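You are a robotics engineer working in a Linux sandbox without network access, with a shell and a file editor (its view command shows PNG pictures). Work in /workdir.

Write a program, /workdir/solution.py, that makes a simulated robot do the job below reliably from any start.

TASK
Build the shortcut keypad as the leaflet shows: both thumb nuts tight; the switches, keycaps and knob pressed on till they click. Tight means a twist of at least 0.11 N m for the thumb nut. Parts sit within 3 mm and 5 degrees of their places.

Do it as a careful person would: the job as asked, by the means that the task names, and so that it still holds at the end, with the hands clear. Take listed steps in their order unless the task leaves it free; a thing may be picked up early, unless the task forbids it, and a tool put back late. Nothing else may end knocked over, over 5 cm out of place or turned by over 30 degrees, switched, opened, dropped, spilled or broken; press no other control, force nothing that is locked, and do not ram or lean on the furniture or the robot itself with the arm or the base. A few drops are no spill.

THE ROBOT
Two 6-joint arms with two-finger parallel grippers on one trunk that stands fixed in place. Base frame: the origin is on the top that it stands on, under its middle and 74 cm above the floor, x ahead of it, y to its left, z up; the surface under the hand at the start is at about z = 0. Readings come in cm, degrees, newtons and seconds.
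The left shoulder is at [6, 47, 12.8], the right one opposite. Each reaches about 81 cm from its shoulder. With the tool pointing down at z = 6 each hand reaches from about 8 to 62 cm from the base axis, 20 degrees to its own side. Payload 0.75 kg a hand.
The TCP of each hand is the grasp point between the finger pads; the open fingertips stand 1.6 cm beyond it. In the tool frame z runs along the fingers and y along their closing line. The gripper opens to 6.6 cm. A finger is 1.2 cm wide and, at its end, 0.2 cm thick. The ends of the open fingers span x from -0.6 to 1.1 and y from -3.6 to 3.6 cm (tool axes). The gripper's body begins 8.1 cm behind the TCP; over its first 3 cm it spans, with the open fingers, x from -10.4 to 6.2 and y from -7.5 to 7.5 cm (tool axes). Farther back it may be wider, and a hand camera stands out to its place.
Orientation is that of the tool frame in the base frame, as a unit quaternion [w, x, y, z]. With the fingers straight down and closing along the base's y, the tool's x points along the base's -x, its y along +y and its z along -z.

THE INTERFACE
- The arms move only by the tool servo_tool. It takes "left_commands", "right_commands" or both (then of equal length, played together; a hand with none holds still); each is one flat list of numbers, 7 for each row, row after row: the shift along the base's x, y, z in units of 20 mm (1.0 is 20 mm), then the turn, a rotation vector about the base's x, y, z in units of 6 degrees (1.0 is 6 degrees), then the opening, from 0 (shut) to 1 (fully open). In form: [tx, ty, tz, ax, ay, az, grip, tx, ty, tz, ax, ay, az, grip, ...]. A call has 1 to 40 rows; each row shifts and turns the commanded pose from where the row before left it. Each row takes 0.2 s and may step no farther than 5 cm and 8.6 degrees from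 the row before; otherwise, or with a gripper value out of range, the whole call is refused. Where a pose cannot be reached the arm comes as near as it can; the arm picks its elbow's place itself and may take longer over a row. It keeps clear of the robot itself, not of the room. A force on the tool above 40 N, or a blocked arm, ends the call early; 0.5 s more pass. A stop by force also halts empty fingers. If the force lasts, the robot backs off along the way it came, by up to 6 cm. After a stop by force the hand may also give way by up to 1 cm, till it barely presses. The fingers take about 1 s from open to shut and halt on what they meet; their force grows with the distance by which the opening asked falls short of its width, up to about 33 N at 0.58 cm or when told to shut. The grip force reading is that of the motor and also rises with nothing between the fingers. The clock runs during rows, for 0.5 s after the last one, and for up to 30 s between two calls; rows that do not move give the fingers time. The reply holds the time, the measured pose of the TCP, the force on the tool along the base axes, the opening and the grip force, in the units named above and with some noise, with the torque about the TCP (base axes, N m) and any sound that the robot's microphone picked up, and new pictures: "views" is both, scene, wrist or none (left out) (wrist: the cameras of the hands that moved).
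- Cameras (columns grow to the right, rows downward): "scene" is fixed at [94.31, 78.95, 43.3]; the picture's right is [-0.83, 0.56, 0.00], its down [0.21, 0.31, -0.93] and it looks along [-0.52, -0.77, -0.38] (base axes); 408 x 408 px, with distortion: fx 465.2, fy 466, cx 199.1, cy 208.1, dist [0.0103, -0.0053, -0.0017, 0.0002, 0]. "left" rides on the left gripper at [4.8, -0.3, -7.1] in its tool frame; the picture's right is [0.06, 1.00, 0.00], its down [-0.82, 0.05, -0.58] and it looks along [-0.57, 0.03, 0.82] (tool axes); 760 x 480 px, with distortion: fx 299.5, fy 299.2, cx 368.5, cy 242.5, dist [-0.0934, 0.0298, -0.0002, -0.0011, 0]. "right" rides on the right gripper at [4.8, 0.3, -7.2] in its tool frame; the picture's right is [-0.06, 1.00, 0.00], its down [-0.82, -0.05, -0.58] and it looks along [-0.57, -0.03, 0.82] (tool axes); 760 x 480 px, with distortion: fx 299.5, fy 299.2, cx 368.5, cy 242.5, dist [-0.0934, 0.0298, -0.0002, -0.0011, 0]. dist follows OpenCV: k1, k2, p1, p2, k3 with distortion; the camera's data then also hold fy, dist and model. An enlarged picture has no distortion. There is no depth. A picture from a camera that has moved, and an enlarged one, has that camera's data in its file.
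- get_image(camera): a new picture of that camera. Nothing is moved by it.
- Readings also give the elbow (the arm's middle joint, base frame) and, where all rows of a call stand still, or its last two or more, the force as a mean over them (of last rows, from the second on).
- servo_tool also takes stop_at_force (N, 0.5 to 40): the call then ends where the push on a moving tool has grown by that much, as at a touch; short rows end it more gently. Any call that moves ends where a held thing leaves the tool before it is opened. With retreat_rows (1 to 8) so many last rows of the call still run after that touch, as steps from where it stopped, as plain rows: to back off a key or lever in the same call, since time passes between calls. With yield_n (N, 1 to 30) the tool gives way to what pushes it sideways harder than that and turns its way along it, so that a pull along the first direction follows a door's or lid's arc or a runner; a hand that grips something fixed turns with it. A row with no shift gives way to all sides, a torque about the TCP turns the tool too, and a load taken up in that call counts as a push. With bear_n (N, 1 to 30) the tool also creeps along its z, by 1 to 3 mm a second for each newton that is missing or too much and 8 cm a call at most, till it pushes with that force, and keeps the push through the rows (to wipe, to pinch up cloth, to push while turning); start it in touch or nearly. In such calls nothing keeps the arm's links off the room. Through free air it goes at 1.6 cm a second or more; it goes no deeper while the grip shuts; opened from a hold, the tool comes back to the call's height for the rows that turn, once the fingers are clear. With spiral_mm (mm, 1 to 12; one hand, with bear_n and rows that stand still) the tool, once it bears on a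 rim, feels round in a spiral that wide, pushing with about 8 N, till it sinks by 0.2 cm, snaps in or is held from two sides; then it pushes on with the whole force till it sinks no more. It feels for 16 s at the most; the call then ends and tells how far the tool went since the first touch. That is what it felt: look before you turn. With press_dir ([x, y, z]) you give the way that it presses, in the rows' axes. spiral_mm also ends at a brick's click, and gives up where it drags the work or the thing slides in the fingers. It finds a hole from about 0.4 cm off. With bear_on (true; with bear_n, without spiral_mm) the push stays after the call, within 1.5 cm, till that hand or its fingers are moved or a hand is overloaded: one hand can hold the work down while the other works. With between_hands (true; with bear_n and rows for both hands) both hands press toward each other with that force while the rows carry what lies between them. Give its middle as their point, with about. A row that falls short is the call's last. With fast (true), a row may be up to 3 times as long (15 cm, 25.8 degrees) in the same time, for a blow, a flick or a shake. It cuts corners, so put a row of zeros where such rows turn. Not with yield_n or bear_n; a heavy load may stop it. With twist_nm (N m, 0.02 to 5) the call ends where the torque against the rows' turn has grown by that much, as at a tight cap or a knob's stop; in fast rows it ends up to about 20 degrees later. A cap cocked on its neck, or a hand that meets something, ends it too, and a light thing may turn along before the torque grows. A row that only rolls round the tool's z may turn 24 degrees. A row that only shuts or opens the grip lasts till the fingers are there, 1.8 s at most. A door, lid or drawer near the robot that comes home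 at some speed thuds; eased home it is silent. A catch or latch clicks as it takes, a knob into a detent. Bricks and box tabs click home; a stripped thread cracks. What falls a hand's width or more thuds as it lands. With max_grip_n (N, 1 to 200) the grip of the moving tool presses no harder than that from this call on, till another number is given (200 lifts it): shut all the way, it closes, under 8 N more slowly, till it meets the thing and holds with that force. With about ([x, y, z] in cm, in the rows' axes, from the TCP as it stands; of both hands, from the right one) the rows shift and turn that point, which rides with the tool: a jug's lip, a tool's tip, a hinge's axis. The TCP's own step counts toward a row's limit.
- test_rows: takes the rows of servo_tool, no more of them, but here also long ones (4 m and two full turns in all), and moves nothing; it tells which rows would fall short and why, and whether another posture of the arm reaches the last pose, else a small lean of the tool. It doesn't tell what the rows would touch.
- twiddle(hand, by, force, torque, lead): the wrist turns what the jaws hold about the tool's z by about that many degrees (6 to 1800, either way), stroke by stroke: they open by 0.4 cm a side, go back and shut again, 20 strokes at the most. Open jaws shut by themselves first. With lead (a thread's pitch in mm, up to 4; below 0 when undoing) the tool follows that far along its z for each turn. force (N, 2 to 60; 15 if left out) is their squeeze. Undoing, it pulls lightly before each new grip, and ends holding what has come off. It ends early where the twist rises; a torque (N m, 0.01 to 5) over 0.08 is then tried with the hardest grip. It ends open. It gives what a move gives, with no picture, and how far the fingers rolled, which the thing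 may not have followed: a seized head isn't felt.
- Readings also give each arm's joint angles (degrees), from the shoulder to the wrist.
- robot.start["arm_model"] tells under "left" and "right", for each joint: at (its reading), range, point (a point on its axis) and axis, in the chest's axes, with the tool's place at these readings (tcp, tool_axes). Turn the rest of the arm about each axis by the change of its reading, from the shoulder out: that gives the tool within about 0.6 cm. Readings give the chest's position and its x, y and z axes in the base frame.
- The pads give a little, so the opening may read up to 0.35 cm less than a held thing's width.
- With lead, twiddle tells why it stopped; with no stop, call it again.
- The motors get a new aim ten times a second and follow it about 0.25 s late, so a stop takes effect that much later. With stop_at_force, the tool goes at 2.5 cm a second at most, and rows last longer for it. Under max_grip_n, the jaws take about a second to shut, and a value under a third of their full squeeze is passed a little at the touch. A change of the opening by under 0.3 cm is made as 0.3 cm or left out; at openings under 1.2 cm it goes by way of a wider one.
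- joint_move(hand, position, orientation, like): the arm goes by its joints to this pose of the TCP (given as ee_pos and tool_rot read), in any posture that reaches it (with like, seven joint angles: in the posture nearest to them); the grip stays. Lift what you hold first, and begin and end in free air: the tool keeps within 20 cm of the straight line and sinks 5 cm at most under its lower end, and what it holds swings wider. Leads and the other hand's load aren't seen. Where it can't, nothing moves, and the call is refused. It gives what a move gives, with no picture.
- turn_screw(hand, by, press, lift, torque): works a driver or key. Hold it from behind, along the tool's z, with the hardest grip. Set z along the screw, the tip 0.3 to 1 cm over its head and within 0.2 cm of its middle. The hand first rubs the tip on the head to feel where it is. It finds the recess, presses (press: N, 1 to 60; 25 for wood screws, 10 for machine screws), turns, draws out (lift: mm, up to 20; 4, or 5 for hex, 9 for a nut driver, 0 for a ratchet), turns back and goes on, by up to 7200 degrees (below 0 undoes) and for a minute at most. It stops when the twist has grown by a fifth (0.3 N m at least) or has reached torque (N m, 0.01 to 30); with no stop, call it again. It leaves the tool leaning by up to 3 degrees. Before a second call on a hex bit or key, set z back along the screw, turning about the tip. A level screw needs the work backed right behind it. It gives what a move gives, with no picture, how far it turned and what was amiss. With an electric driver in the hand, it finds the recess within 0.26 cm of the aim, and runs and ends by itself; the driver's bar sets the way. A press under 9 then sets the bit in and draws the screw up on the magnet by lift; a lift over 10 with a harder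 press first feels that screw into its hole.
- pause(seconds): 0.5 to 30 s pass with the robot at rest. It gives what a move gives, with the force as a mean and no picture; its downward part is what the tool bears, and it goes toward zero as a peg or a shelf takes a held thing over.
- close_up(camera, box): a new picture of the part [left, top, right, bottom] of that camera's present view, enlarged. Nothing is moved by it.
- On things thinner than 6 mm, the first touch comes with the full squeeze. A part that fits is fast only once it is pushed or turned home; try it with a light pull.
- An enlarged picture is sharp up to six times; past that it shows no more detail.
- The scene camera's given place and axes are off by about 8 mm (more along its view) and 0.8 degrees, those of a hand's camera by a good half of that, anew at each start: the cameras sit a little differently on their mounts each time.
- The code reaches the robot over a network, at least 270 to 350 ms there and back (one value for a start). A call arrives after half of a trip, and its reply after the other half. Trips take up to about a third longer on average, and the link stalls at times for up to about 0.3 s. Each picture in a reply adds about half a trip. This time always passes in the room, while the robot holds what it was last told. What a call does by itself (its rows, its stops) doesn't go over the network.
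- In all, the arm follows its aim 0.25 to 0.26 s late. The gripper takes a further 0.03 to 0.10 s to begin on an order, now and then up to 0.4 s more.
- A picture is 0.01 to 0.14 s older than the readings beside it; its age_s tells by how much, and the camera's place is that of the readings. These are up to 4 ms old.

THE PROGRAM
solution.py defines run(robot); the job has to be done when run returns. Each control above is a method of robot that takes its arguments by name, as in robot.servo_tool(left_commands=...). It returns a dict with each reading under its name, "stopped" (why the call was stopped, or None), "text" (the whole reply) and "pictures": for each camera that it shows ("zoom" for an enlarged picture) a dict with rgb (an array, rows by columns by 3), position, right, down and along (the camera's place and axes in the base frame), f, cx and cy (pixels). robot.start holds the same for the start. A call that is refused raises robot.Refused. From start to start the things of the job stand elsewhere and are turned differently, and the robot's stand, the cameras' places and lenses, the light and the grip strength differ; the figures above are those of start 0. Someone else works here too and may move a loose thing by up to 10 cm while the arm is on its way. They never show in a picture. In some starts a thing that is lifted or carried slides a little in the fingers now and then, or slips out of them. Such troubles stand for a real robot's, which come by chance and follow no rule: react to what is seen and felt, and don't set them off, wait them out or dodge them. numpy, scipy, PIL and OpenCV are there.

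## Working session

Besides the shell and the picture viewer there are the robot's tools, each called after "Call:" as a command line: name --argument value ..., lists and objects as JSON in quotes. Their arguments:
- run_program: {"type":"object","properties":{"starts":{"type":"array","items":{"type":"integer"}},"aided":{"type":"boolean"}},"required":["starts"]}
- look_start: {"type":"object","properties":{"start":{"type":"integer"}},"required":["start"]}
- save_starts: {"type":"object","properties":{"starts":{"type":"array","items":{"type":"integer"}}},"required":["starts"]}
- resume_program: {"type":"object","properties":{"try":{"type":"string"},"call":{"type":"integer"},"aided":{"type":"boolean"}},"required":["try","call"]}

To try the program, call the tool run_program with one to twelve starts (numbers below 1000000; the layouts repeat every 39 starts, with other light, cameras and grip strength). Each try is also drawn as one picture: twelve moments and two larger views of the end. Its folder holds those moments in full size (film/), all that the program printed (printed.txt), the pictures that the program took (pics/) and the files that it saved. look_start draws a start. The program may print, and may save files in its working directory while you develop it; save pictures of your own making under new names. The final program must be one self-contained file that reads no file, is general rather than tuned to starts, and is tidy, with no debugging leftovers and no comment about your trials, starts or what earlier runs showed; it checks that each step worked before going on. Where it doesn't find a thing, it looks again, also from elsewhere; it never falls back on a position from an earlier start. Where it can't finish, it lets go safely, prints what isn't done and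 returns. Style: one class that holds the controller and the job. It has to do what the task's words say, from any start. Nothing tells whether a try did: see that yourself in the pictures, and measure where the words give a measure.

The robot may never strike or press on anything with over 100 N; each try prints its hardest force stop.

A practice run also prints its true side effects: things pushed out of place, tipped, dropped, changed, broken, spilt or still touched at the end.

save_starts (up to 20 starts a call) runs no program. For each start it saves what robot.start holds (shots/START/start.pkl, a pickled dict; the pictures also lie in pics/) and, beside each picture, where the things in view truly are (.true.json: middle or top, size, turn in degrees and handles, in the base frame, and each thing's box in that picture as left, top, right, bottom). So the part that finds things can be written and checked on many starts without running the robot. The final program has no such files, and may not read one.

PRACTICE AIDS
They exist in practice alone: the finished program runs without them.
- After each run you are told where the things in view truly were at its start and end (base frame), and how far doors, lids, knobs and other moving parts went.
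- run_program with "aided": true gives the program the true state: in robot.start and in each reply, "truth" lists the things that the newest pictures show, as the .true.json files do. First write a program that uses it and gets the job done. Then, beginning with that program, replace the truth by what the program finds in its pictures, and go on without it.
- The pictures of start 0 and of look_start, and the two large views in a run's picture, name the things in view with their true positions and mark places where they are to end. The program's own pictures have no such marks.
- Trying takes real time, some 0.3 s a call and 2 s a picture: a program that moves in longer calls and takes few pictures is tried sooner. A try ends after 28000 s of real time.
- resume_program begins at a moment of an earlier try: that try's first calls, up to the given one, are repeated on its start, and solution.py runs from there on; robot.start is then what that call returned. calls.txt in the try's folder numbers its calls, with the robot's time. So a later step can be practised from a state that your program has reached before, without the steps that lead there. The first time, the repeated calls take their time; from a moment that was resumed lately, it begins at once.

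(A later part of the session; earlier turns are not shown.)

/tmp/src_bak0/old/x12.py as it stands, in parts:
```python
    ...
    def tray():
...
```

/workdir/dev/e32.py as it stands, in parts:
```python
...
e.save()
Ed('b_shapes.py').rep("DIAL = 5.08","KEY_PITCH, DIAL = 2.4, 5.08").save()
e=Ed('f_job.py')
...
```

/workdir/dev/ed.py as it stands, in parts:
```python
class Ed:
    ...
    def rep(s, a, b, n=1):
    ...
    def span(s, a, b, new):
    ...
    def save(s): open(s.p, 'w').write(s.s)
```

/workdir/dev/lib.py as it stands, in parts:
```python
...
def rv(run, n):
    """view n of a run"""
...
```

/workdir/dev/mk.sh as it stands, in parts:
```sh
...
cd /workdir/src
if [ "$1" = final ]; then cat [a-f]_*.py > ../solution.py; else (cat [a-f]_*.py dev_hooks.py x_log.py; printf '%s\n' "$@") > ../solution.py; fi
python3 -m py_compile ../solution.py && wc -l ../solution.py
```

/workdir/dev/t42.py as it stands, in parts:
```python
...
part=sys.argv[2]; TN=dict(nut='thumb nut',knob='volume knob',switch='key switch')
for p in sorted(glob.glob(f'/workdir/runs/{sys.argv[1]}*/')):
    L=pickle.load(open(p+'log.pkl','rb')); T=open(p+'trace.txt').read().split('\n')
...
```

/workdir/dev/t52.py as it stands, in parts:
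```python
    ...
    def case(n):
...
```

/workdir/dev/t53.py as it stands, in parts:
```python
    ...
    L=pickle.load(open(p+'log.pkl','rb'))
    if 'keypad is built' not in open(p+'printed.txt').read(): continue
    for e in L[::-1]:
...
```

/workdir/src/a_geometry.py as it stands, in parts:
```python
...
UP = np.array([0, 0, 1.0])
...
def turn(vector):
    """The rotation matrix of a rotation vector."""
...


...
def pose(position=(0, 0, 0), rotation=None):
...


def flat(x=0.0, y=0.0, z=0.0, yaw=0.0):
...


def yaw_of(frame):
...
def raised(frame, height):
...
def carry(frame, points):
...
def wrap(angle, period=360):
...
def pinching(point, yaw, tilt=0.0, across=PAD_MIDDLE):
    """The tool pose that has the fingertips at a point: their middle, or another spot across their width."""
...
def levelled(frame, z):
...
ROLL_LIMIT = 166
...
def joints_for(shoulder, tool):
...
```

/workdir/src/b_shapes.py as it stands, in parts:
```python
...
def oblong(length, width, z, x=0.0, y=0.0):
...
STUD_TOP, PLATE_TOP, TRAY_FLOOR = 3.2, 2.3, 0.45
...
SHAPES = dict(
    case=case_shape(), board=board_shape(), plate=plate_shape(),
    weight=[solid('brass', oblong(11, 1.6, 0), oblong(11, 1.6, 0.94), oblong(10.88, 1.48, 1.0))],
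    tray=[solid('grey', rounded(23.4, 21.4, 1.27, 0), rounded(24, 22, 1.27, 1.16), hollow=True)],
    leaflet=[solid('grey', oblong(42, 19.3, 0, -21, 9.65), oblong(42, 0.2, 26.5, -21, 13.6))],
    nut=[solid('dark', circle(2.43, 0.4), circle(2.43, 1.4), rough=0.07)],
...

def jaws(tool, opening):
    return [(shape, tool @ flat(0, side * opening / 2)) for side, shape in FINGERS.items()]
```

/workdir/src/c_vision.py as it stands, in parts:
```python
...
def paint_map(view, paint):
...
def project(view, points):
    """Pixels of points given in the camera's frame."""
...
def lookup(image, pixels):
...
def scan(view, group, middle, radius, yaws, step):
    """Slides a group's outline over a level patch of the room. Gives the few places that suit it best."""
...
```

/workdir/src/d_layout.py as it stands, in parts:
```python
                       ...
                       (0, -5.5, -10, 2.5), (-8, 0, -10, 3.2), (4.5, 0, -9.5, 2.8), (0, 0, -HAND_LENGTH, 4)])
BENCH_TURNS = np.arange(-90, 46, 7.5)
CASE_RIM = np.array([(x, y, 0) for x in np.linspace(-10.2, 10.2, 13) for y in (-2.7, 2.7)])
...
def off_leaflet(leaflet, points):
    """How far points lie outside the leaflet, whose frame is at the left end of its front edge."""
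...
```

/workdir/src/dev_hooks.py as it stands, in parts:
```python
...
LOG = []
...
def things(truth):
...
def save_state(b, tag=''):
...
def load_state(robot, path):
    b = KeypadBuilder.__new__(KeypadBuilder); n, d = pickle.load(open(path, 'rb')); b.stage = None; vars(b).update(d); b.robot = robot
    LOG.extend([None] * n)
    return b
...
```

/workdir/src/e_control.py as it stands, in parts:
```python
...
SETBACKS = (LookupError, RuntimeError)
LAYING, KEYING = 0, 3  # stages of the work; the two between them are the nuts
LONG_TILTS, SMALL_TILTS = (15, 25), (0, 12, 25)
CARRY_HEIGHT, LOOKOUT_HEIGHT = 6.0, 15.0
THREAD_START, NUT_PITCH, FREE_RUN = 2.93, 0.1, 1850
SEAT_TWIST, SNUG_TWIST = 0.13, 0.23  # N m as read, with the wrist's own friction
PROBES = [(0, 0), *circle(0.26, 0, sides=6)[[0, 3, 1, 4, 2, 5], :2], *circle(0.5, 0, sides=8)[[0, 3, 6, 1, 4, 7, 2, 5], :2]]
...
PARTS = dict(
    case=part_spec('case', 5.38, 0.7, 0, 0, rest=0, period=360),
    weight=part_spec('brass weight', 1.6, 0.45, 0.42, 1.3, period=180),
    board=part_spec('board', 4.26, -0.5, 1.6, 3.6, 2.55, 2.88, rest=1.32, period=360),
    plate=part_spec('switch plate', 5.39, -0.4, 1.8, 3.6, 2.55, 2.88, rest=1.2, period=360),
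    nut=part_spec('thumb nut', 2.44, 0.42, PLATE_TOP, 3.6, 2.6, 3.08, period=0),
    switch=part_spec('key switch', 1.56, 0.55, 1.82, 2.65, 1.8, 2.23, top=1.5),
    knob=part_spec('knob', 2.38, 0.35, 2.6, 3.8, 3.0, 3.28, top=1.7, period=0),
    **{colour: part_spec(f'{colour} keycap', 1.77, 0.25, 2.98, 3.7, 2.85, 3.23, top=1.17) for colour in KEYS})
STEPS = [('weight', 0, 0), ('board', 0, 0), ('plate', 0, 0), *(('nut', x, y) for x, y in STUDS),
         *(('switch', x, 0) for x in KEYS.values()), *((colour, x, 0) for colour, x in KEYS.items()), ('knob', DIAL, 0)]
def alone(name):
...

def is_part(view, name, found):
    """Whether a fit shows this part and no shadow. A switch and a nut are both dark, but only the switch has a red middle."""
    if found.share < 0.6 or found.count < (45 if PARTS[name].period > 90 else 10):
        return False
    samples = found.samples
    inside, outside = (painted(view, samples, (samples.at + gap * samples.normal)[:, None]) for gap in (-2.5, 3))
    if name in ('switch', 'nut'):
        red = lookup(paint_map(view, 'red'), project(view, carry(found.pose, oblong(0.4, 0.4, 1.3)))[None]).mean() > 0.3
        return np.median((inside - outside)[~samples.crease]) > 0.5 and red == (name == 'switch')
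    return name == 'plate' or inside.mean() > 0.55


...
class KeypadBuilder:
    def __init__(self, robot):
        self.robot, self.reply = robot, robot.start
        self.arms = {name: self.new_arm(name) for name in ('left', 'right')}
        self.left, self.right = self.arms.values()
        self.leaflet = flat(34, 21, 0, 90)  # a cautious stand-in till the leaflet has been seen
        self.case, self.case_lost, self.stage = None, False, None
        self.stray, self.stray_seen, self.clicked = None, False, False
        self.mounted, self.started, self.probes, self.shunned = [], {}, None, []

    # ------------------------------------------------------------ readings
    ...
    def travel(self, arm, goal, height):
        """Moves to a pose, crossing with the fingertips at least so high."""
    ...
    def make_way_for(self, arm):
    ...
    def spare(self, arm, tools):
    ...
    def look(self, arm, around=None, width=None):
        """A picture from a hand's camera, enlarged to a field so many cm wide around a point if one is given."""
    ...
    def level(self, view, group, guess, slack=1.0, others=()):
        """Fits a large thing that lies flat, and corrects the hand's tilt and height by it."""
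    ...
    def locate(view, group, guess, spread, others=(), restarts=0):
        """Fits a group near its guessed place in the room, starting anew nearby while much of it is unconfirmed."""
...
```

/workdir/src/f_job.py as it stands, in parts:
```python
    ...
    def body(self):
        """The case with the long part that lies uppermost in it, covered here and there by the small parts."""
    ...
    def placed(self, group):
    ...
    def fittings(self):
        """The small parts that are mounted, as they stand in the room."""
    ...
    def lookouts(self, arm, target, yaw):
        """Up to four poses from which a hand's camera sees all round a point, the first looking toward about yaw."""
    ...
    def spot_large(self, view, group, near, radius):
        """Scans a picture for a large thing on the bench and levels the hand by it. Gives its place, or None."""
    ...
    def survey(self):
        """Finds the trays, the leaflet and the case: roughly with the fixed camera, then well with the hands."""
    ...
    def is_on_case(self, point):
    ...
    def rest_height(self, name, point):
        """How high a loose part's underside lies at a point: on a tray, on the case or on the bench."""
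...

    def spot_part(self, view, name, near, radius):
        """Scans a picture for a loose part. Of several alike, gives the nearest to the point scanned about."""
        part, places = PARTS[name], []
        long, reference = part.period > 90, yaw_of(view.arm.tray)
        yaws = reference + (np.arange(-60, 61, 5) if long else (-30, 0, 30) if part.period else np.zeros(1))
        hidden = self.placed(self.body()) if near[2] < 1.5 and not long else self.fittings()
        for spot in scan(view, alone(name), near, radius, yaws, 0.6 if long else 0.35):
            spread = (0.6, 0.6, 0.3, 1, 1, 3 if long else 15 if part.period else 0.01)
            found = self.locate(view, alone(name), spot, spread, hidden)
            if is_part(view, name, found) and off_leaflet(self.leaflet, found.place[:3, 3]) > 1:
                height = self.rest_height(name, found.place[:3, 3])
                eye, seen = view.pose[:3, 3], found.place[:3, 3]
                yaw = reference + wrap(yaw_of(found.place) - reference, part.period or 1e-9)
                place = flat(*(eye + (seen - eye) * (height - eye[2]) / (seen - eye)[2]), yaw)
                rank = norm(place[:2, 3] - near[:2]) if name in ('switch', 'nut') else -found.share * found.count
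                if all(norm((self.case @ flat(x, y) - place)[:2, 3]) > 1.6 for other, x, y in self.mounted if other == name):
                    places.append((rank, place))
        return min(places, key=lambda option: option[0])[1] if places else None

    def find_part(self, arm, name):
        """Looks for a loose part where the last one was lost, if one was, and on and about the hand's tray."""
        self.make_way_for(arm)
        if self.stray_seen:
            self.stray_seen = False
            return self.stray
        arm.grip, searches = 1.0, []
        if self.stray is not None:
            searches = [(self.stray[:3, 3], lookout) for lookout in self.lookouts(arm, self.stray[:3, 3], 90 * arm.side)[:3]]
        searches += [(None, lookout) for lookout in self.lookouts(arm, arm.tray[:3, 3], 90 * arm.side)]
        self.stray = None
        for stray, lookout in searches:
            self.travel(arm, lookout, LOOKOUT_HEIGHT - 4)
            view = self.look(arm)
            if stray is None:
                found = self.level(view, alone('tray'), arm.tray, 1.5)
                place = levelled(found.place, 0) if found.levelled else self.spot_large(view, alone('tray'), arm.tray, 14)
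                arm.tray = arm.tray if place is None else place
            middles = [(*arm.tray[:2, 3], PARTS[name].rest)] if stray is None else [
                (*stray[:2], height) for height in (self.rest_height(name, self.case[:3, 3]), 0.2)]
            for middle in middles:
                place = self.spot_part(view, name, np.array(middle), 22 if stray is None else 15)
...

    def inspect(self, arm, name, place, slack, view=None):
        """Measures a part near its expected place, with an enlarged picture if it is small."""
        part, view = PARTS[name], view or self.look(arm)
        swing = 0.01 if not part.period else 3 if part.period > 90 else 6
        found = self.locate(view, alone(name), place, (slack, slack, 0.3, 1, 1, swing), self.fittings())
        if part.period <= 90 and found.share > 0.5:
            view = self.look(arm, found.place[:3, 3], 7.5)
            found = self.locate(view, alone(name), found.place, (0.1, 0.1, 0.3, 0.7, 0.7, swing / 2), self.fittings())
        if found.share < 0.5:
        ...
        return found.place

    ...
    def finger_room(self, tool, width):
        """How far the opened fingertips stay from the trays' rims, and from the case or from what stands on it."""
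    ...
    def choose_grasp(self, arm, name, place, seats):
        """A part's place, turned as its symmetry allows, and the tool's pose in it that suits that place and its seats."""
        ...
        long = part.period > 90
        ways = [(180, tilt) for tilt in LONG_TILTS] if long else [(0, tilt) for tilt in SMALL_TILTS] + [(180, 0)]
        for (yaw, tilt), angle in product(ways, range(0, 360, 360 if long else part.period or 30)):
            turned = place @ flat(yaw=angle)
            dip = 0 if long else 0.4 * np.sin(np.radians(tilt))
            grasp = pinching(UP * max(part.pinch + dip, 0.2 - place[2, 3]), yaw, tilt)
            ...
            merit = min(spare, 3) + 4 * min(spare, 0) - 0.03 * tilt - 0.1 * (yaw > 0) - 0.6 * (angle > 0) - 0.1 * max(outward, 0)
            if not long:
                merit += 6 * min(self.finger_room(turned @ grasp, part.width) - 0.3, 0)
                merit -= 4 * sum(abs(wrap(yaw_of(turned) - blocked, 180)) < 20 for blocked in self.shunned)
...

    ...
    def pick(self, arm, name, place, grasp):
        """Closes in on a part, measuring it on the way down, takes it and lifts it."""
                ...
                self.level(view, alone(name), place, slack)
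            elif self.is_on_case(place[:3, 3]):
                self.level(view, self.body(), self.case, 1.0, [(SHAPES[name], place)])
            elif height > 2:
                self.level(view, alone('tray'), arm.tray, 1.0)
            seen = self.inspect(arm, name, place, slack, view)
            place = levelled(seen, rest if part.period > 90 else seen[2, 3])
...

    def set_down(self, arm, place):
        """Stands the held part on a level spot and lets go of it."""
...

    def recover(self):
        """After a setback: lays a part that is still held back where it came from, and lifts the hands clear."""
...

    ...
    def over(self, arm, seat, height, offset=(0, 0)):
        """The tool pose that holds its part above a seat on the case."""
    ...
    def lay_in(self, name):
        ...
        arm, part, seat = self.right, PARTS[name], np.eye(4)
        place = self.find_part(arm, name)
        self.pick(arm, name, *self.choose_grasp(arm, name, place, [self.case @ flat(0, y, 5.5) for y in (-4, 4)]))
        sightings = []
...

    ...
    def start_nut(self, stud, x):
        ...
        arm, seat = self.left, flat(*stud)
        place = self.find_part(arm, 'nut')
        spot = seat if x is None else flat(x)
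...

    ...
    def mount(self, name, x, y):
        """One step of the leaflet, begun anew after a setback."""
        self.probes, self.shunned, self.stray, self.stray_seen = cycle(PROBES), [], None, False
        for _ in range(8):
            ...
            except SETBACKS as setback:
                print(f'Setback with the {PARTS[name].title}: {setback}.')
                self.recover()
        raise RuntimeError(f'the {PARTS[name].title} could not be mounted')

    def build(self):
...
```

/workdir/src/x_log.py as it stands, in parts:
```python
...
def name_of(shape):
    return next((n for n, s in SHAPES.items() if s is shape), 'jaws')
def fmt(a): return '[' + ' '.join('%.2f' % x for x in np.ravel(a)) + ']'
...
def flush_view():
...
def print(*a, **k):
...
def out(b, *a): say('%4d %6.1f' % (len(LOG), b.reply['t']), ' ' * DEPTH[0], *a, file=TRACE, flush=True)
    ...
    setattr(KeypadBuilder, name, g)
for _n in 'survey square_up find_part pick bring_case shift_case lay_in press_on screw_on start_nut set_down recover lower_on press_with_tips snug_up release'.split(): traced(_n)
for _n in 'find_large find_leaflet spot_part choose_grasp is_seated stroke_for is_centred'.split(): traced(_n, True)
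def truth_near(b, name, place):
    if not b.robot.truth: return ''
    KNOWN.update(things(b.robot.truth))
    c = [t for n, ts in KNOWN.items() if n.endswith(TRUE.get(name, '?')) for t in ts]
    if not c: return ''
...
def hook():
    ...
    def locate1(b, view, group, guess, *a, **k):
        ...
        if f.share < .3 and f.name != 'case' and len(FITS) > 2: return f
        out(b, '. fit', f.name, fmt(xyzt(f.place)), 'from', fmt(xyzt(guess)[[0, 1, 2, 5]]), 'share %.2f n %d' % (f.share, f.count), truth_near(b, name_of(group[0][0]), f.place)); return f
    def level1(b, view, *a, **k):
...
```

View /workdir/dev/m.png

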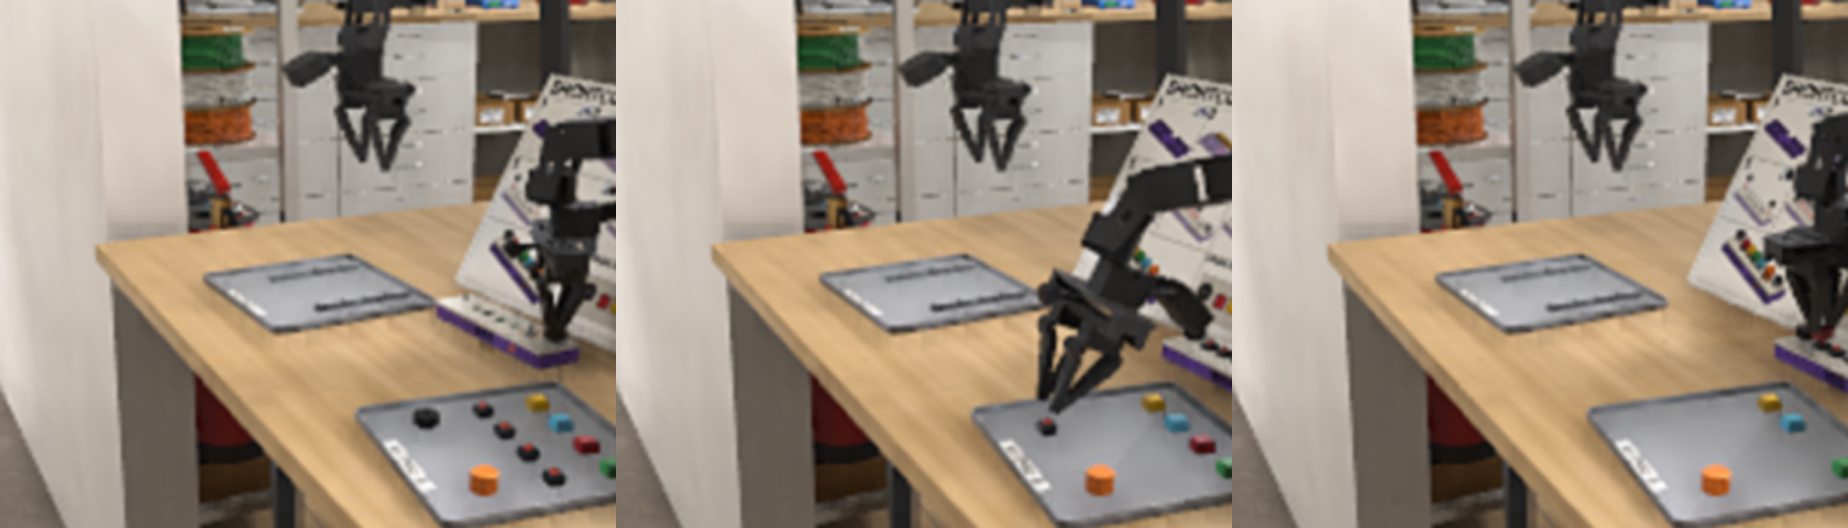

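```bash
cd /workdir; cp -r src /tmp/src_033; cat dev/ed.py; grep -n "period" src/e_control.py src/f_job.py | cut -c1-170
```

```text
class Ed:
    def __init__(s, name): s.p = '/workdir/src/' + name; s.s = open(s.p).read()
    def rep(s, a, b, n=1):
        assert s.s.count(a) >= 1 and (n == 0 or s.s.count(a) == n), (s.s.count(a), a); s.s = s.s.replace(a, b); return s
    def span(s, a, b, new):
        i = s.s.index(a); j = s.s.index(b, i + 1); s.s = s.s[:i] + new + s.s[j:]; return s
    def save(s): open(s.p, 'w').write(s.s)
src/e_control.py:16:def part_spec(title, width, pinch, seat, hover, probe=None, blocked=None, top=None, rest=TRAY_FLOOR, period=90):
src/e_control.py:21:    pressed at top. It lies at rest on its tray, and looks the same again when turned by period (0 if round).
src/e_control.py:27:    case=part_spec('case', 5.38, 0.7, 0, 0, rest=0, period=360),
src/e_control.py:28:    weight=part_spec('brass weight', 1.6, 0.45, 0.42, 1.3, period=180),
src/e_control.py:29:    board=part_spec('board', 4.26, -0.5, 1.6, 3.6, 2.55, 2.88, rest=1.32, period=360),
src/e_control.py:30:    plate=part_spec('switch plate', 5.39, -0.4, 1.8, 3.6, 2.55, 2.88, rest=1.2, period=360),
src/e_control.py:31:    nut=part_spec('thumb nut', 2.44, 0.42, PLATE_TOP, 3.6, 2.6, 3.08, period=0),
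src/e_control.py:33:    knob=part_spec('knob', 2.38, 0.35, 2.6, 3.8, 3.0, 3.28, top=1.7, period=0),
src/e_control.py:45:    if found.share < 0.6 or found.count < (45 if PARTS[name].period > 90 else 10):
src/f_job.py:106:        long, reference = part.period > 90, yaw_of(view.arm.tray)
src/f_job.py:107:        yaws = reference + (np.arange(-60, 61, 5) if long else (-30, 0, 30) if part.period else np.zeros(1))
src/f_job.py:110:            spread = (0.6, 0.6, 0.3, 1, 1, 3 if long else 15 if part.period else 0.01)
src/f_job.py:115:                yaw = reference + wrap(yaw_of(found.place) - reference, part.period or 1e-9)
src/f_job.py:151:        swing = 0.01 if not part.period else 3 if part.period > 90 else 6
src/f_job.py:153:        if part.period <= 90 and found.share > 0.5:
src/f_job.py:164:        spread = np.array([slack, 0.05, slack, 1, 12 * slack, 1 if part.period else 0.01])
src/f_job.py:168:        if part.period <= 90:
src/f_job.py:184:        if arm.load and not PARTS[arm.load.name].period:
src/f_job.py:188:            if PARTS[arm.load.name].period:
src/f_job.py:331:        long = part.period > 90
src/f_job.py:333:        for (yaw, tilt), angle in product(ways, range(0, 360, 360 if long else part.period or 30)):
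src/f_job.py:372:            place = levelled(seen, rest if part.period > 90 else seen[2, 3])
src/f_job.py:373:        if part.period > 90:
src/f_job.py:383:        if part.period > 90:
src/f_job.py:445:        depths = [(part.probe, part.blocked)] + [(part.seat - 0.05, part.seat + 0.45)] * (part.period > 90)
src/f_job.py:446:        for offset in [(0, 0), *islice(self.probes, len(PROBES) if part.period else 3)]:
src/f_job.py:449:            if sunk and (part.period or self.is_centred(arm, seat)):
src/f_job.py:452:            if part.period > 90:
src/f_job.py:462:        case = self.level(view, alone('case') if part.period > 90 else self.body(), self.case, 0.5, [(SHAPES[name], place)])
src/f_job.py:468:        if part.period <= 90:
src/f_job.py:471:        found = self.locate(view, alone(name), place, (0.3, 0.3, 0.4, 3, 3, 3 if part.period else 0.01), hidden)
```

```bash
cd /workdir/dev; cat > e90.py <<'E'
from ed import Ed
Ed('b_shapes.py').rep('''def jaws(tool, opening):''','''def tipped(shape, angle):
    """A shape turned over about y, with its frame again in the middle under it."""
    rotation = turn((0, np.radians(angle), 0))
    points = np.vstack([piece.points for piece in shape]) @ rotation.T
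    shift = -np.array([points[:, 0].min() + points[:, 0].max(), 0, 2 * points[:, 2].min()]) / 2
    return [Record(**{**vars(piece), 'points': piece.points @ rotation.T + shift,
                      'planes': None if piece.planes is None else piece.planes @ inv(pose(shift, rotation)),
                      'edges': piece.edges @ rotation.T + np.outer((1, 1, 0, 0, 1), shift)}) for piece in shape]


def corners(shape):
    return np.vstack([piece.points for piece in shape])


def jaws(tool, opening):''').rep("points = np.vstack([piece.points for piece in shape]) @ rotation.T","points = corners(shape) @ rotation.T").save()
e=Ed('e_control.py')
e.rep('''top=None, rest=TRAY_FLOOR, period=90):''','''top=None, rest=TRAY_FLOOR, period=90, long=False, rests=()):''')
e.rep('''and looks the same again when turned by period (0 if round).
''','''and looks the same again when turned by period (0 if round).
    A small part that has fallen may lie tipped by one of the angles in rests.
''')
e.rep("rest=0, period=360)","rest=0, period=360, long=True)").rep("period=180)","period=180, long=True)").rep("rest=1.32, period=360)","rest=1.32, period=360, long=True)").rep("rest=1.2, period=360)","rest=1.2, period=360, long=True)")
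e.rep("2.6, 3.08, period=0)","2.6, 3.08, period=0, rests=(90, 180))").rep("2.23, top=1.5)","2.23, top=1.5, rests=(85, 135))").rep("top=1.7, period=0)","top=1.7, period=0, rests=(90, 180))").rep("top=1.17) for colour","top=1.17, rests=(90, 113, 180)) for colour")
e.rep('''STEPS = [''','''TIPPED = {(name, angle): Record(**{**vars(part), 'period': part.period if angle == 180 else 360})
          for name, part in PARTS.items() for angle in part.rests}
PARTS.update(TIPPED)
SHAPES.update({(name, angle): tipped(SHAPES[name], angle) for name, angle in TIPPED})
STEPS = [''')
e.rep("45 if PARTS[name].period > 90 else 10","45 if PARTS[name].long else 10")
e.rep('''def is_part(view''','''def ways_to_lie(name, place, step):
    """(name, place) for a small part upright and tipped, turned in steps of so many degrees."""
    keys = [name, *((name, angle) for angle in PARTS[name].rests)]
    return [(key, place @ flat(yaw=yaw)) for key in keys for yaw in range(0, PARTS[key].period or 1, step)]


def is_part(view''')
e.rep('''    if name in ('switch', 'nut'):
        red = lookup(paint_map(view, 'red'), project(view, carry(found.pose, oblong(0.4, 0.4, 1.3)))[None]).mean() > 0.3
        return np.median((inside - outside)[~samples.crease]) > 0.5 and red == (name == 'switch')
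''','''    kind = name[0] if name in TIPPED else name
    if kind in ('switch', 'nut'):
        red = lookup(paint_map(view, 'red'), project(view, carry(found.pose, oblong(0.4, 0.4, 1.3)))[None]).mean() > 0.3
        return np.median((inside - outside)[~samples.crease]) > 0.5 and (name == 'switch' if red else name != 'switch')
'''.replace("(name == 'switch' if red else name != 'switch')","(kind == 'switch' if red else name != 'switch')"))
e.rep("self.mounted, self.started, self.probes, self.shunned = [], {}, None, []","self.mounted, self.started, self.probes, self.shunned = [], {}, None, []\n        self.upset, self.vacant, self.mirages = set(), [], []")
e.rep("LONG_TILTS, SMALL_TILTS = (15, 25), (0, 12, 25)\n","LONG_TILTS, SMALL_TILTS = (15, 25), (0, 12, 25)\nSWINGS = {0: np.arange(32, -39, -10), 180: np.arange(-38, 33, 10)}  # by the hand's facing: the tilts that turn a part back\n")
e.save()
Ed('d_layout.py').rep("BENCH_TURNS =","HAND_FLOOR = np.array([(x, y * half, z) for x, half, z in ((-10.4, 3, -8.1), (-7, 3, -8.1), (-3, 7.5, -8.1), (3, 7.5, -8.1), (6.4, 3, -6))\n                       for y in (-1, 0, 1)])\nBENCH_TURNS =").save()
f=Ed('f_job.py')
f.span("    def spot_part(","    def inspect(",'''    def spot_part(self, view, name, near, radius):
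        """Scans a picture for a loose part. Of several alike, gives the nearest to the point scanned about."""
        part, places, reference = PARTS[name], [], yaw_of(view.arm.tray)
        yaws = reference + (np.arange(-60, 61, 5) if part.long else (-30, 0, 30) if part.period else np.zeros(1))
        hidden = self.placed(self.body()) if near[2] < 1.5 and not part.long else self.fittings()
        taken = self.mirages + [self.case @ flat(x, y) for other, x, y in self.mounted if other == name]
        for spot in scan(view, alone(name), near, radius, yaws, 0.6 if part.long else 0.35):
            for key, guess in ways_to_lie(name, spot, 60) if name in self.upset else [(name, spot)]:
                spread = (0.6, 0.6, 0.3, 1, 1, 3 if part.long else 15 if PARTS[key].period else 0.01)
                found = self.locate(view, alone(key), guess, spread, hidden)
                if is_part(view, key, found) and off_leaflet(self.leaflet, found.place[:3, 3]) > 1:
                    height = self.rest_height(name, found.place[:3, 3])
                    eye, seen = view.pose[:3, 3], found.place[:3, 3]
                    yaw = reference + wrap(yaw_of(found.place) - reference, part.period or 1e-9)
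                    place = flat(*(eye + (seen - eye) * (height - eye[2]) / (seen - eye)[2]), yaw)
                    rank = norm(place[:2, 3] - near[:2]) // 2.5 * 100 * (name in ('switch', 'nut')) - found.share * found.count
                    if all(norm((other - place)[:2, 3]) > 1.6 for other in taken):
                        places.append((rank, place))
        return min(places, key=lambda option: option[0])[1] if places else None

    def find_part(self, arm, name):
        """Looks for a loose part where the last one was lost, if one was, on and about the hand's tray, and about the case."""
        self.make_way_for(arm)
        if self.stray_seen:
            self.stray_seen = False
            return self.stray
        arm.grip, stray, self.stray = 1.0, self.stray, None
        for near in (stray, arm.tray, self.case)[stray is None:]:
            on_tray = near is arm.tray
            for lookout in self.lookouts(arm, near[:3, 3], 90 * arm.side)[:3 + on_tray]:
                self.travel(arm, lookout, LOOKOUT_HEIGHT - 4)
                view = self.look(arm)
                if on_tray:
                    found = self.level(view, alone('tray'), arm.tray, 1.5)
                    place = levelled(found.place, 0) if found.levelled else self.spot_large(view, alone('tray'), arm.tray, 14)
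                    near = arm.tray = arm.tray if place is None else place
                for height in [PARTS[name].rest] if on_tray else (0.2, self.rest_height(name, self.case[:3, 3])):
                    place = self.spot_part(view, name, np.r_[near[:2, 3], height], 22 if height < 1.5 or on_tray else 15)
                    if place is not None:
                        return place
        raise LookupError(f'no loose {PARTS[name].title} is to be seen')

    def level_beside(self, view, name, place):
        """Levels a hand by the tray or the case, whichever is seen near a loose part."""
        choices = [(alone('tray'), view.arm.tray), (self.body(), self.case)]
        for group, guess in choices[::-1] if self.is_on_case(place[:3, 3]) else choices:
            if self.level(view, group, guess, 1.0, [(SHAPES[name], place)]).levelled:
                return

    def study(self, arm, name, place, expected):
        """Looks closely at a part that may have tipped over. Gives the name for the way that it lies, and its place."""
        place, grasp = self.choose_grasp(arm, name, place, [])
        self.travel(arm, raised(place, 4) @ grasp, CARRY_HEIGHT)
        view = self.look(arm)
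        self.level_beside(view, name, place)
        spot, options = self.spot_part(view, name, place[:3, 3], 2.5), []
        view = self.look(arm, carry(place if spot is None else spot, UP * 0.7), 7.5)
        for key, guess in ways_to_lie(name, spot, 30) if spot is not None else ():
            found = self.locate(view, alone(key), guess, (0.3, 0.3, 0.3, 3, 3, 15 if PARTS[key].period else 0.01), self.fittings())
            if found.share > 0.65:
                options.append((found.share + 0.03 * (key == name) + 0.01 * found.place[:3, 0] @ expected, key, found.place))
        if not options:
            self.mirages.append(place)
            raise LookupError(f'what looked like the {PARTS[name].title} is something else')
        _, key, place = max(options, key=lambda option: option[0])
        return key, levelled(place, place[2, 3])

''')
f.rep("3 if part.period > 90 else 6","3 if part.long else 6").rep("if part.period <= 90 and found","if not part.long and found").rep("if part.period <= 90:","if not part.long:",2)
f.rep("        long = part.period > 90\n","").rep("for tilt in LONG_TILTS] if long else","for tilt in LONG_TILTS] if part.long else").rep("360 if long else part.period","360 if part.long else part.period").rep("dip = 0 if long else","dip = 0 if part.long else").rep("            if not long:\n","            if not part.long:\n")
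f.rep("part.period > 90","part.long",0)
f.rep('''            elif self.is_on_case(place[:3, 3]):
                self.level(view, self.body(), self.case, 1.0, [(SHAPES[name], place)])
            elif height > 2:
                self.level(view, alone('tray'), arm.tray, 1.0)
''','''            elif height > 2 or self.is_on_case(place[:3, 3]):
                self.level_beside(view, name, place)
''')
f.rep('''    def recover(self):''','''    def strain(self, arm, tool):
        """By how much a steeply leaning hand lacks reach, or room beside the case and within the work area."""
        floor, wrist = carry(tool, HAND_FLOOR), np.degrees(joints_for(arm.shoulder, tool)[4:])
        off_case = (np.abs(carry(inv(self.case), floor)) - (10.2, 2.7, 4.3)).max(1).min()
        inside = np.maximum(self.left.tray[1, 3] + 13 - floor[:, 1], floor[:, 2] - 9).min()
        return max(1.2 - min(self.spare(arm, tool), *((122, ROLL_LIMIT) - np.abs(wrist)) / 3, off_case, inside), 0)

    def tumble(self, arm, name, place):
        """Turns a tipped part back: takes it with the hand leaning one way, and sets it down leaning the other way.

        Gives the direction in which the part's top then points, if it is not yet upright.
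        """
        part, middle, takes, puts = PARTS[name], corners(SHAPES[name])[:, 2].max() / 2, [], []
        for angle, (yaw, tilts) in product(range(0, 360, part.period or 30), SWINGS.items()):
            for lost, tilt in enumerate(tilts):
                beyond = (middle - 0.2 - 0.5 * abs(np.sin(np.radians(tilt)))) / np.cos(np.radians(tilt))
                turned, grasp = place @ flat(yaw=angle), pinching(UP * middle, yaw, tilt) @ flat(z=min(beyond, 0.4))
                cramp = 6 * max(0.3 - self.finger_room(turned @ grasp, part.width), 0)
                cramp += 4 * sum(abs(wrap(yaw_of(turned) - blocked, 180)) < 20 for blocked in self.shunned)
                strain = sum(self.strain(arm, raised(turned, height) @ grasp) for height in (0, 5))
                takes.append((0.3 * lost + cramp + 2 * strain, turned, grasp, yaw))
        _, turned, grasp, yaw = min(takes, key=lambda option: option[0])
        self.pick(arm, name, turned, grasp)
        for spot, way, (lost, tilt) in product(self.vacant, range(0, 360, 15), enumerate(SWINGS[yaw][:-4:-1])):
            tool, again = (pinching(carry(spot, UP * 0.8), way, lean) for lean in (tilt, SWINGS[yaw][0]))
            strain = self.strain(arm, tool) + self.strain(arm, raised(tool, 5)) + 0.3 * self.strain(arm, again)
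            puts.append((0.3 * lost + 2 * strain - 0.03 * min(self.spare(arm, tool), 5), spot, tool))
        _, spot, tool = min(puts, key=lambda option: option[0])
        goal = tool @ arm.load.at
        goal = raised(goal, spot[2, 3] + 0.25 - carry(goal, corners(SHAPES[name]))[:, 2].min())
        self.travel(arm, raised(goal, 3) @ inv(arm.load.at), CARRY_HEIGHT + 0.5)
        self.level(self.look(arm), alone('tray'), arm.tray, 1.0)
        self.set_down(arm, goal)
        self.stray = spot
        return np.cross(goal[:3, 1], UP)

    def find_upright(self, arm, name):
        """Finds a small part, and stands it up first if it has fallen over."""
        expected = np.zeros(3)
        for _ in range(6):
            place = self.find_part(arm, name)
            if name not in self.upset:
                self.vacant.append(place)
                return place
            lying, place = self.study(arm, name, place, expected)
            if lying == name:
                return place
            expected = self.tumble(arm, lying, place)
        raise RuntimeError(f'the {PARTS[name].title} will not stand upright')

    def recover(self):''')
f.rep("        place = self.find_part(arm, name)\n        place, grasp = self.choose_grasp(arm, name, place, [self.case @ flat(x","        place = self.find_upright(arm, name)\n        place, grasp = self.choose_grasp(arm, name, place, [self.case @ flat(x")
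f.rep("place = self.find_part(arm, 'nut')","place = self.find_upright(arm, 'nut')")
f.rep("self.probes, self.shunned, self.stray, self.stray_seen = cycle(PROBES), [], None, False","self.probes, self.shunned, self.mirages, self.stray, self.stray_seen = cycle(PROBES), [], [], None, False")
f.rep("""                print(f'Setback with the {PARTS[name].title}: {setback}.')
""","""                print(f'Setback with the {PARTS[name].title}: {setback}.')
                if PARTS[name].rests:
                    self.upset.add(name)
""")
f.save()
x=Ed('x_log.py')
x.rep("return next((n for n, s in SHAPES.items() if s is shape), 'jaws')","return next((n if isinstance(n, str) else '%s@%d' % n for n, s in SHAPES.items() if s is shape), 'jaws')")
x.rep("    if not b.robot.truth: return ''\n","    if not b.robot.truth: return ''\n    name = name.split('@')[0] if isinstance(name, str) else name[0]\n")
x.rep("snug_up release'","snug_up release tumble'").rep("stroke_for is_centred'","stroke_for is_centred study'")
x.rep("        out(b, '. fit', f.name,","        if '@' in f.name and f.share < .65: return f\n        out(b, '. fit', f.name,")
x.save()
Ed('dev_hooks.py').rep("b.stage = None; vars(b).update(d)","b.stage = None; b.upset, b.vacant, b.mirages = set(), [], []; vars(b).update(d)").save()
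E
python3 e90.py; cd ..; cat > /tmp/x_tumble.py <<'E'
def experiment(robot):
    KNOWN.update(things(robot.truth))
    b = KeypadBuilder(robot); b.survey(); arm = b.left
    tray_y = round(b.left.tray[1, 3] * 7 + b.case[0, 3] * 13)
    names = PLAN
    for name in names:
        b.stray, b.stray_seen, b.mirages, b.shunned = None, False, [], []
        try:
            place = b.find_part(arm, name); b.vacant = [place]; b.upset.add(name); expected = np.zeros(3)
            for k in range(4):
                save_state(b, '%s %d' % (name, k))
                if k: place = b.find_part(arm, name)
                key, place = b.study(arm, name, place, expected)
                print('STUDY', len(LOG), k, key, truth_near(b, name, place))
                if k >= 2 and key == name: break
                if k == 1: place = place @ flat(yaw=180)
                expected = b.tumble(arm, key, place)
            else:
                place = b.find_part(arm, name); key, place = b.study(arm, name, place, expected); print('STUDY', len(LOG), 4, key, truth_near(b, name, place))
        except SETBACKS as s:
            print('Setback', len(LOG), name, s); b.recover()
    flush_view(); save_state(b, 'end')
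PLAN = ['switch', 'red', 'nut', 'knob']
E
dev/mk.sh "$(cat /tmp/x_tumble.py)"; cp /tmp/x_tumble.py src/old/x_tumble.py
```

```text
1814 ../solution.py
```

Call:
run_program --starts '[40,61,64]' --aided true

```text
start 40: the program ran to its end; ended at 544 s after 224 calls; force stops 0; side effects: none; picture: runs/034_start40/film.png
truly, at the start (base frame, cm): keypad case middle [43.8, -1.9, 1.6], turned 89.0 degrees; brass weight middle [52.7, -28.0, 0.9], turned 90.0 degrees; keypad board middle [46.7, -27.9, 2.0], turned 90.0 degrees; switch plate middle [39.5, -27.9, 1.5], turned 90.0 degrees; thumb nut middle [53.6, 17.3, 1.1], turned 93.0 degrees; thumb nut middle [53.2, 23.8, 1.1], turned 93.0 degrees; key switch middle [47.7, 16.4, 1.2], turned 93.0 degrees; key switch middle [47.4, 21.4, 1.2], turned 93.0 degrees; key switch middle [47.1, 26.4, 1.2], turned 93.0 degrees; key switch middle [46.8, 31.4, 1.2], turned 93.0 degrees; red keycap middle [41.3, 26.1, 1.0], turned 93.0 degrees; yellow keycap middle [41.9, 16.1, 1.0], turned 93.0 degrees; green keycap middle [41.0, 31.1, 1.0], turned 93.0 degrees; blue keycap middle [41.6, 21.1, 1.0], turned 93.0 degrees; volume knob middle [52.8, 30.8, 1.3], turned 93.0 degrees; leaflet middle [16.0, 0.8, 13.3], turned 90.0 degrees
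truly, at the end (base frame, cm): keypad case middle [43.8, -1.9, 1.6], turned 89.0 degrees; brass weight middle [52.7, -28.0, 0.9], turned 90.0 degrees; keypad board middle [46.7, -27.9, 2.0], turned 90.0 degrees; switch plate middle [39.5, -27.9, 1.5], turned 90.0 degrees; thumb nut middle [53.7, 17.1, 1.1], turned 94.0 degrees; thumb nut middle [53.3, 22.8, 1.1], turned -145.0 degrees; key switch middle [47.8, 16.2, 1.2], turned 94.0 degrees; key switch middle [47.5, 21.2, 1.2], turned 94.0 degrees; key switch middle [46.2, 25.0, 1.2], turned -95.0 degrees; key switch middle [46.8, 31.2, 1.2], turned 94.0 degrees; red keycap middle [40.1, 24.8, 1.0], turned 85.0 degrees; yellow keycap middle [42.0, 15.9, 1.0], turned 94.0 degrees; green keycap middle [41.0, 30.8, 1.0], turned 94.0 degrees; blue keycap middle [41.7, 20.9, 1.0], turned 94.0 degrees; volume knob middle [51.5, 26.5, 1.3], turned 82.0 degrees; keypad switch tray middle [48.1, 23.8, 0.6], turned 94.0 degrees
STUDY 21 0 switch true [47.1, 26.4, 1.2] 93.0 0 d [-0.09 0.27]
Setback 46 switch what looked like the key switch is something else
STUDY 52 0 red true [41.3, 26.1, 1.0] 93.0 0 d [-0.13 0.28]
STUDY 75 1 red true [38.7, 25.0, 1.0] -95.0 180 d [-0.18 0.33]
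STUDY 97 2 ('red', 113) true [41.1, 24.8, 1.3] 86.0 113 d [-0.24 0.12]
STUDY 121 3 red true [40.1, 24.9, 1.0] 85.0 0 d [-0.12 0.10]
STUDY 126 0 nut true [53.3, 23.6, 1.1] 94.0 0 d [-0.10 0.37]
STUDY 151 1 nut true [53.8, 24.0, 1.1] 83.0 0 d [-0.06 0.22]
STUDY 174 2 ('nut', 90) true [53.1, 22.5, 1.6] 146.0 90 d [-0.11 0.17]
STUDY 196 3 nut true [53.3, 22.8, 1.1] -145.0 180 d [-0.00 0.27]
STUDY 201 0 knob true [52.9, 30.6, 1.3] 94.0 0 d [-0.01 0.13]
Setback 223 knob what looked like the knob is something else

start 61: the program ran to its end; ended at 527 s after 206 calls; force stops 0; side effects: none; picture: runs/034_start61/film.png
truly, at the start (base frame, cm): keypad case middle [51.1, -6.3, 1.6], turned 83.0 degrees; brass weight middle [55.7, -32.2, 0.9], turned 116.0 degrees; keypad board middle [50.3, -34.8, 2.0], turned 116.0 degrees; switch plate middle [43.9, -38.0, 1.5], turned 116.0 degrees; thumb nut middle [57.3, 12.2, 1.1], turned 94.0 degrees; thumb nut middle [56.8, 18.7, 1.1], turned 94.0 degrees; key switch middle [51.4, 11.2, 1.2], turned 94.0 degrees; key switch middle [51.0, 16.2, 1.2], turned 94.0 degrees; key switch middle [50.6, 21.2, 1.2], turned 94.0 degrees; key switch middle [50.2, 26.2, 1.2], turned 94.0 degrees; red keycap middle [44.8, 20.8, 1.0], turned 94.0 degrees; yellow keycap middle [45.6, 10.8, 1.0], turned 94.0 degrees; green keycap middle [44.4, 25.7, 1.0], turned 94.0 degrees; blue keycap middle [45.2, 15.8, 1.0], turned 94.0 degrees; volume knob middle [56.3, 25.7, 1.3], turned 94.0 degrees; leaflet middle [17.7, -8.3, 13.3], turned 96.0 degrees
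truly, at the end (base frame, cm): keypad case middle [51.1, -6.3, 1.6], turned 83.0 degrees; brass weight middle [55.7, -32.2, 0.9], turned 116.0 degrees; keypad board middle [50.3, -34.8, 2.0], turned 116.0 degrees; switch plate middle [43.9, -38.0, 1.5], turned 116.0 degrees; thumb nut middle [57.9, 12.1, 1.1], turned 94.0 degrees; thumb nut middle [58.9, 18.4, 1.1], turned -28.0 degrees; key switch middle [51.9, 11.1, 1.2], turned 94.0 degrees; key switch middle [51.5, 16.1, 1.2], turned 94.0 degrees; key switch middle [50.7, 22.1, 1.2], turned 178.0 degrees; key switch middle [50.7, 26.1, 1.2], turned 94.0 degrees; red keycap middle [46.9, 17.2, 1.0], turned 114.0 degrees; yellow keycap middle [46.1, 10.7, 1.0], turned 94.0 degrees; green keycap middle [45.0, 25.6, 1.0], turned 94.0 degrees; blue keycap middle [44.8, 15.5, 1.0], turned 90.0 degrees; volume knob middle [55.8, 21.9, 1.6], turned -55.0 degrees; keypad switch tray middle [52.1, 18.7, 0.6], turned 94.0 degrees
STUDY 21 0 switch true [50.6, 21.2, 1.2] 94.0 0 d [-0.05 0.74]
Setback 43 switch what looked like the key switch is something else
STUDY 49 0 red true [47.5, 19.3, 1.0] 92.0 0 d [-0.11 0.74]
STUDY 72 1 red true [43.9, 20.3, 1.0] -157.0 0 d [-0.08 0.77]
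STUDY 96 2 ('red', 90) true [47.0, 17.1, 1.3] -65.0 93 d [-0.10 0.73]
STUDY 119 3 red true [47.1, 17.1, 1.0] 114.0 0 d [-0.22 0.78]
STUDY 124 0 nut true [57.5, 18.6, 1.1] 95.0 0 d [0.41 0.65]
STUDY 147 1 nut true [58.8, 18.1, 1.1] 49.0 0 d [0.46 0.70]
STUDY 171 2 nut true [58.9, 18.3, 1.1] -28.0 0 d [0.44 0.73]
STUDY 176 0 knob true [56.8, 25.5, 1.3] 94.0 0 d [-0.06 0.64]
STUDY 202 1 ('knob', 90) true [55.8, 21.9, 1.6] -55.0 90 d [0.17 0.73]
Setback 205 knob the knob is not where it was expected

start 64: the program ran to its end; ended at 551 s after 220 calls; force stops 0; side effects: none; picture: runs/034_start64/film.png
truly, at the start (base frame, cm): keypad case middle [49.4, 8.6, 1.6], turned 99.0 degrees; brass weight middle [59.0, -22.1, 0.9], turned 71.0 degrees; keypad board middle [53.3, -20.1, 2.0], turned 71.0 degrees; switch plate middle [46.5, -17.8, 1.5], turned 71.0 degrees; thumb nut middle [60.3, 27.9, 1.1], turned 97.0 degrees; thumb nut middle [59.4, 34.3, 1.1], turned 97.0 degrees; key switch middle [54.4, 26.6, 1.2], turned 97.0 degrees; key switch middle [53.7, 31.6, 1.2], turned 97.0 degrees; key switch middle [53.1, 36.6, 1.2], turned 97.0 degrees; key switch middle [52.5, 41.5, 1.2], turned 97.0 degrees; red keycap middle [47.4, 35.8, 1.0], turned 97.0 degrees; yellow keycap middle [48.6, 25.9, 1.0], turned 97.0 degrees; green keycap middle [46.7, 40.8, 1.0], turned 97.0 degrees; blue keycap middle [48.0, 30.9, 1.0], turned 97.0 degrees; volume knob middle [58.6, 41.3, 1.3], turned 97.0 degrees; leaflet middle [21.0, 8.4, 13.3], turned 96.0 degrees
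truly, at the end (base frame, cm): keypad case middle [49.4, 8.6, 1.6], turned 99.0 degrees; brass weight middle [59.0, -22.1, 0.9], turned 71.0 degrees; keypad board middle [53.3, -20.1, 2.0], turned 71.0 degrees; switch plate middle [46.5, -17.8, 1.5], turned 71.0 degrees; thumb nut middle [60.0, 27.9, 1.1], turned 97.0 degrees; thumb nut middle [59.9, 35.2, 1.1], turned 54.0 degrees; key switch middle [54.1, 26.6, 1.2], turned 97.0 degrees; key switch middle [53.5, 31.6, 1.2], turned 97.0 degrees; key switch middle [52.6, 37.1, 1.2], turned 179.0 degrees; key switch middle [52.3, 41.5, 1.2], turned 97.0 degrees; red keycap middle [46.2, 34.8, 1.0], turned 176.0 degrees; yellow keycap middle [48.4, 25.9, 1.0], turned 97.0 degrees; green keycap middle [46.5, 40.8, 1.0], turned 97.0 degrees; blue keycap middle [47.8, 30.9, 1.0], turned 97.0 degrees; volume knob middle [57.5, 40.0, 1.3], turned 105.0 degrees; keypad switch tray middle [54.0, 34.2, 0.6], turned 97.0 degrees
STUDY 19 0 switch true [53.1, 36.6, 1.2] 97.0 0 d [-0.01 0.08]
STUDY 44 1 ('switch', 85) true [52.9, 37.1, 1.2] 179.0 90 d [-0.06 0.05]
Setback 46 switch the key switch is not where it was expected
STUDY 52 0 red true [47.4, 35.8, 1.0] 97.0 0 d [-0.01 0.18]
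STUDY 73 1 red true [48.8, 36.4, 1.0] 12.0 180 d [-0.02 0.14]
STUDY 95 2 ('red', 113) true [47.3, 34.7, 1.3] -4.0 113 d [-0.14 0.02]
STUDY 120 3 red true [46.1, 34.8, 1.0] 177.0 0 d [0.03 0.05]
STUDY 125 0 nut true [59.1, 34.3, 1.1] 97.0 0 d [0.06 0.32]
STUDY 151 1 nut true [59.7, 35.1, 1.1] 92.0 0 d [0.08 0.13]
STUDY 173 2 nut true [59.9, 35.2, 1.1] 54.0 0 d [0.03 0.16]
STUDY 178 0 knob true [58.3, 41.3, 1.3] 97.0 0 d [0.11 0.03]
STUDY 199 1 ('knob', 90) true [57.0, 40.3, 1.6] -65.0 90 d [0.04 0.16]
STUDY 220 2 knob true [57.5, 40.0, 1.3] 105.0 0 d [0.01 0.11]
```

```bash
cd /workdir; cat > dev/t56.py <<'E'
from lib import *
import sys,re
# crops of the close-up of every study
ims=[]
for p in sorted(glob.glob(f'/workdir/runs/{sys.argv[1]}*/')):
    run=p.split('/')[-2]; L=pickle.load(open(p+'log.pkl','rb'))
    for l in open(p+'printed.txt'):
        m=re.match(r'STUDY (\d+) (\d) (.*?) true .*?\] \S+ (\d+)',l) or re.match(r'Setback (\d+)( )(\w+) what()',l)
        if not m or m[2]=='0' and m[3] not in('knob','nut'): continue
        v=rv(run,int(m[1])); h,w=v.rgb.shape[:2]
        im=cv2.resize((v.rgb[h//2-200:h//2+200,w//2-200:w//2+200]**.6*255).astype(np.uint8)[...,::-1],(250,250),interpolation=cv2.INTER_AREA)
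        cv2.putText(im,f'{run[-2:]}:{m[1]} {m[3]} T{m[4]}',(2,14),0,.45,(0,0,0),1); ims.append(im)
while len(ims)%7: ims.append(ims[0]*0)
cv2.imwrite('m.png',np.vstack([np.hstack(ims[i:i+7]) for i in range(0,len(ims),7)]))
E
cd dev; python3 t56.py 034
```

```text
(no output)
```

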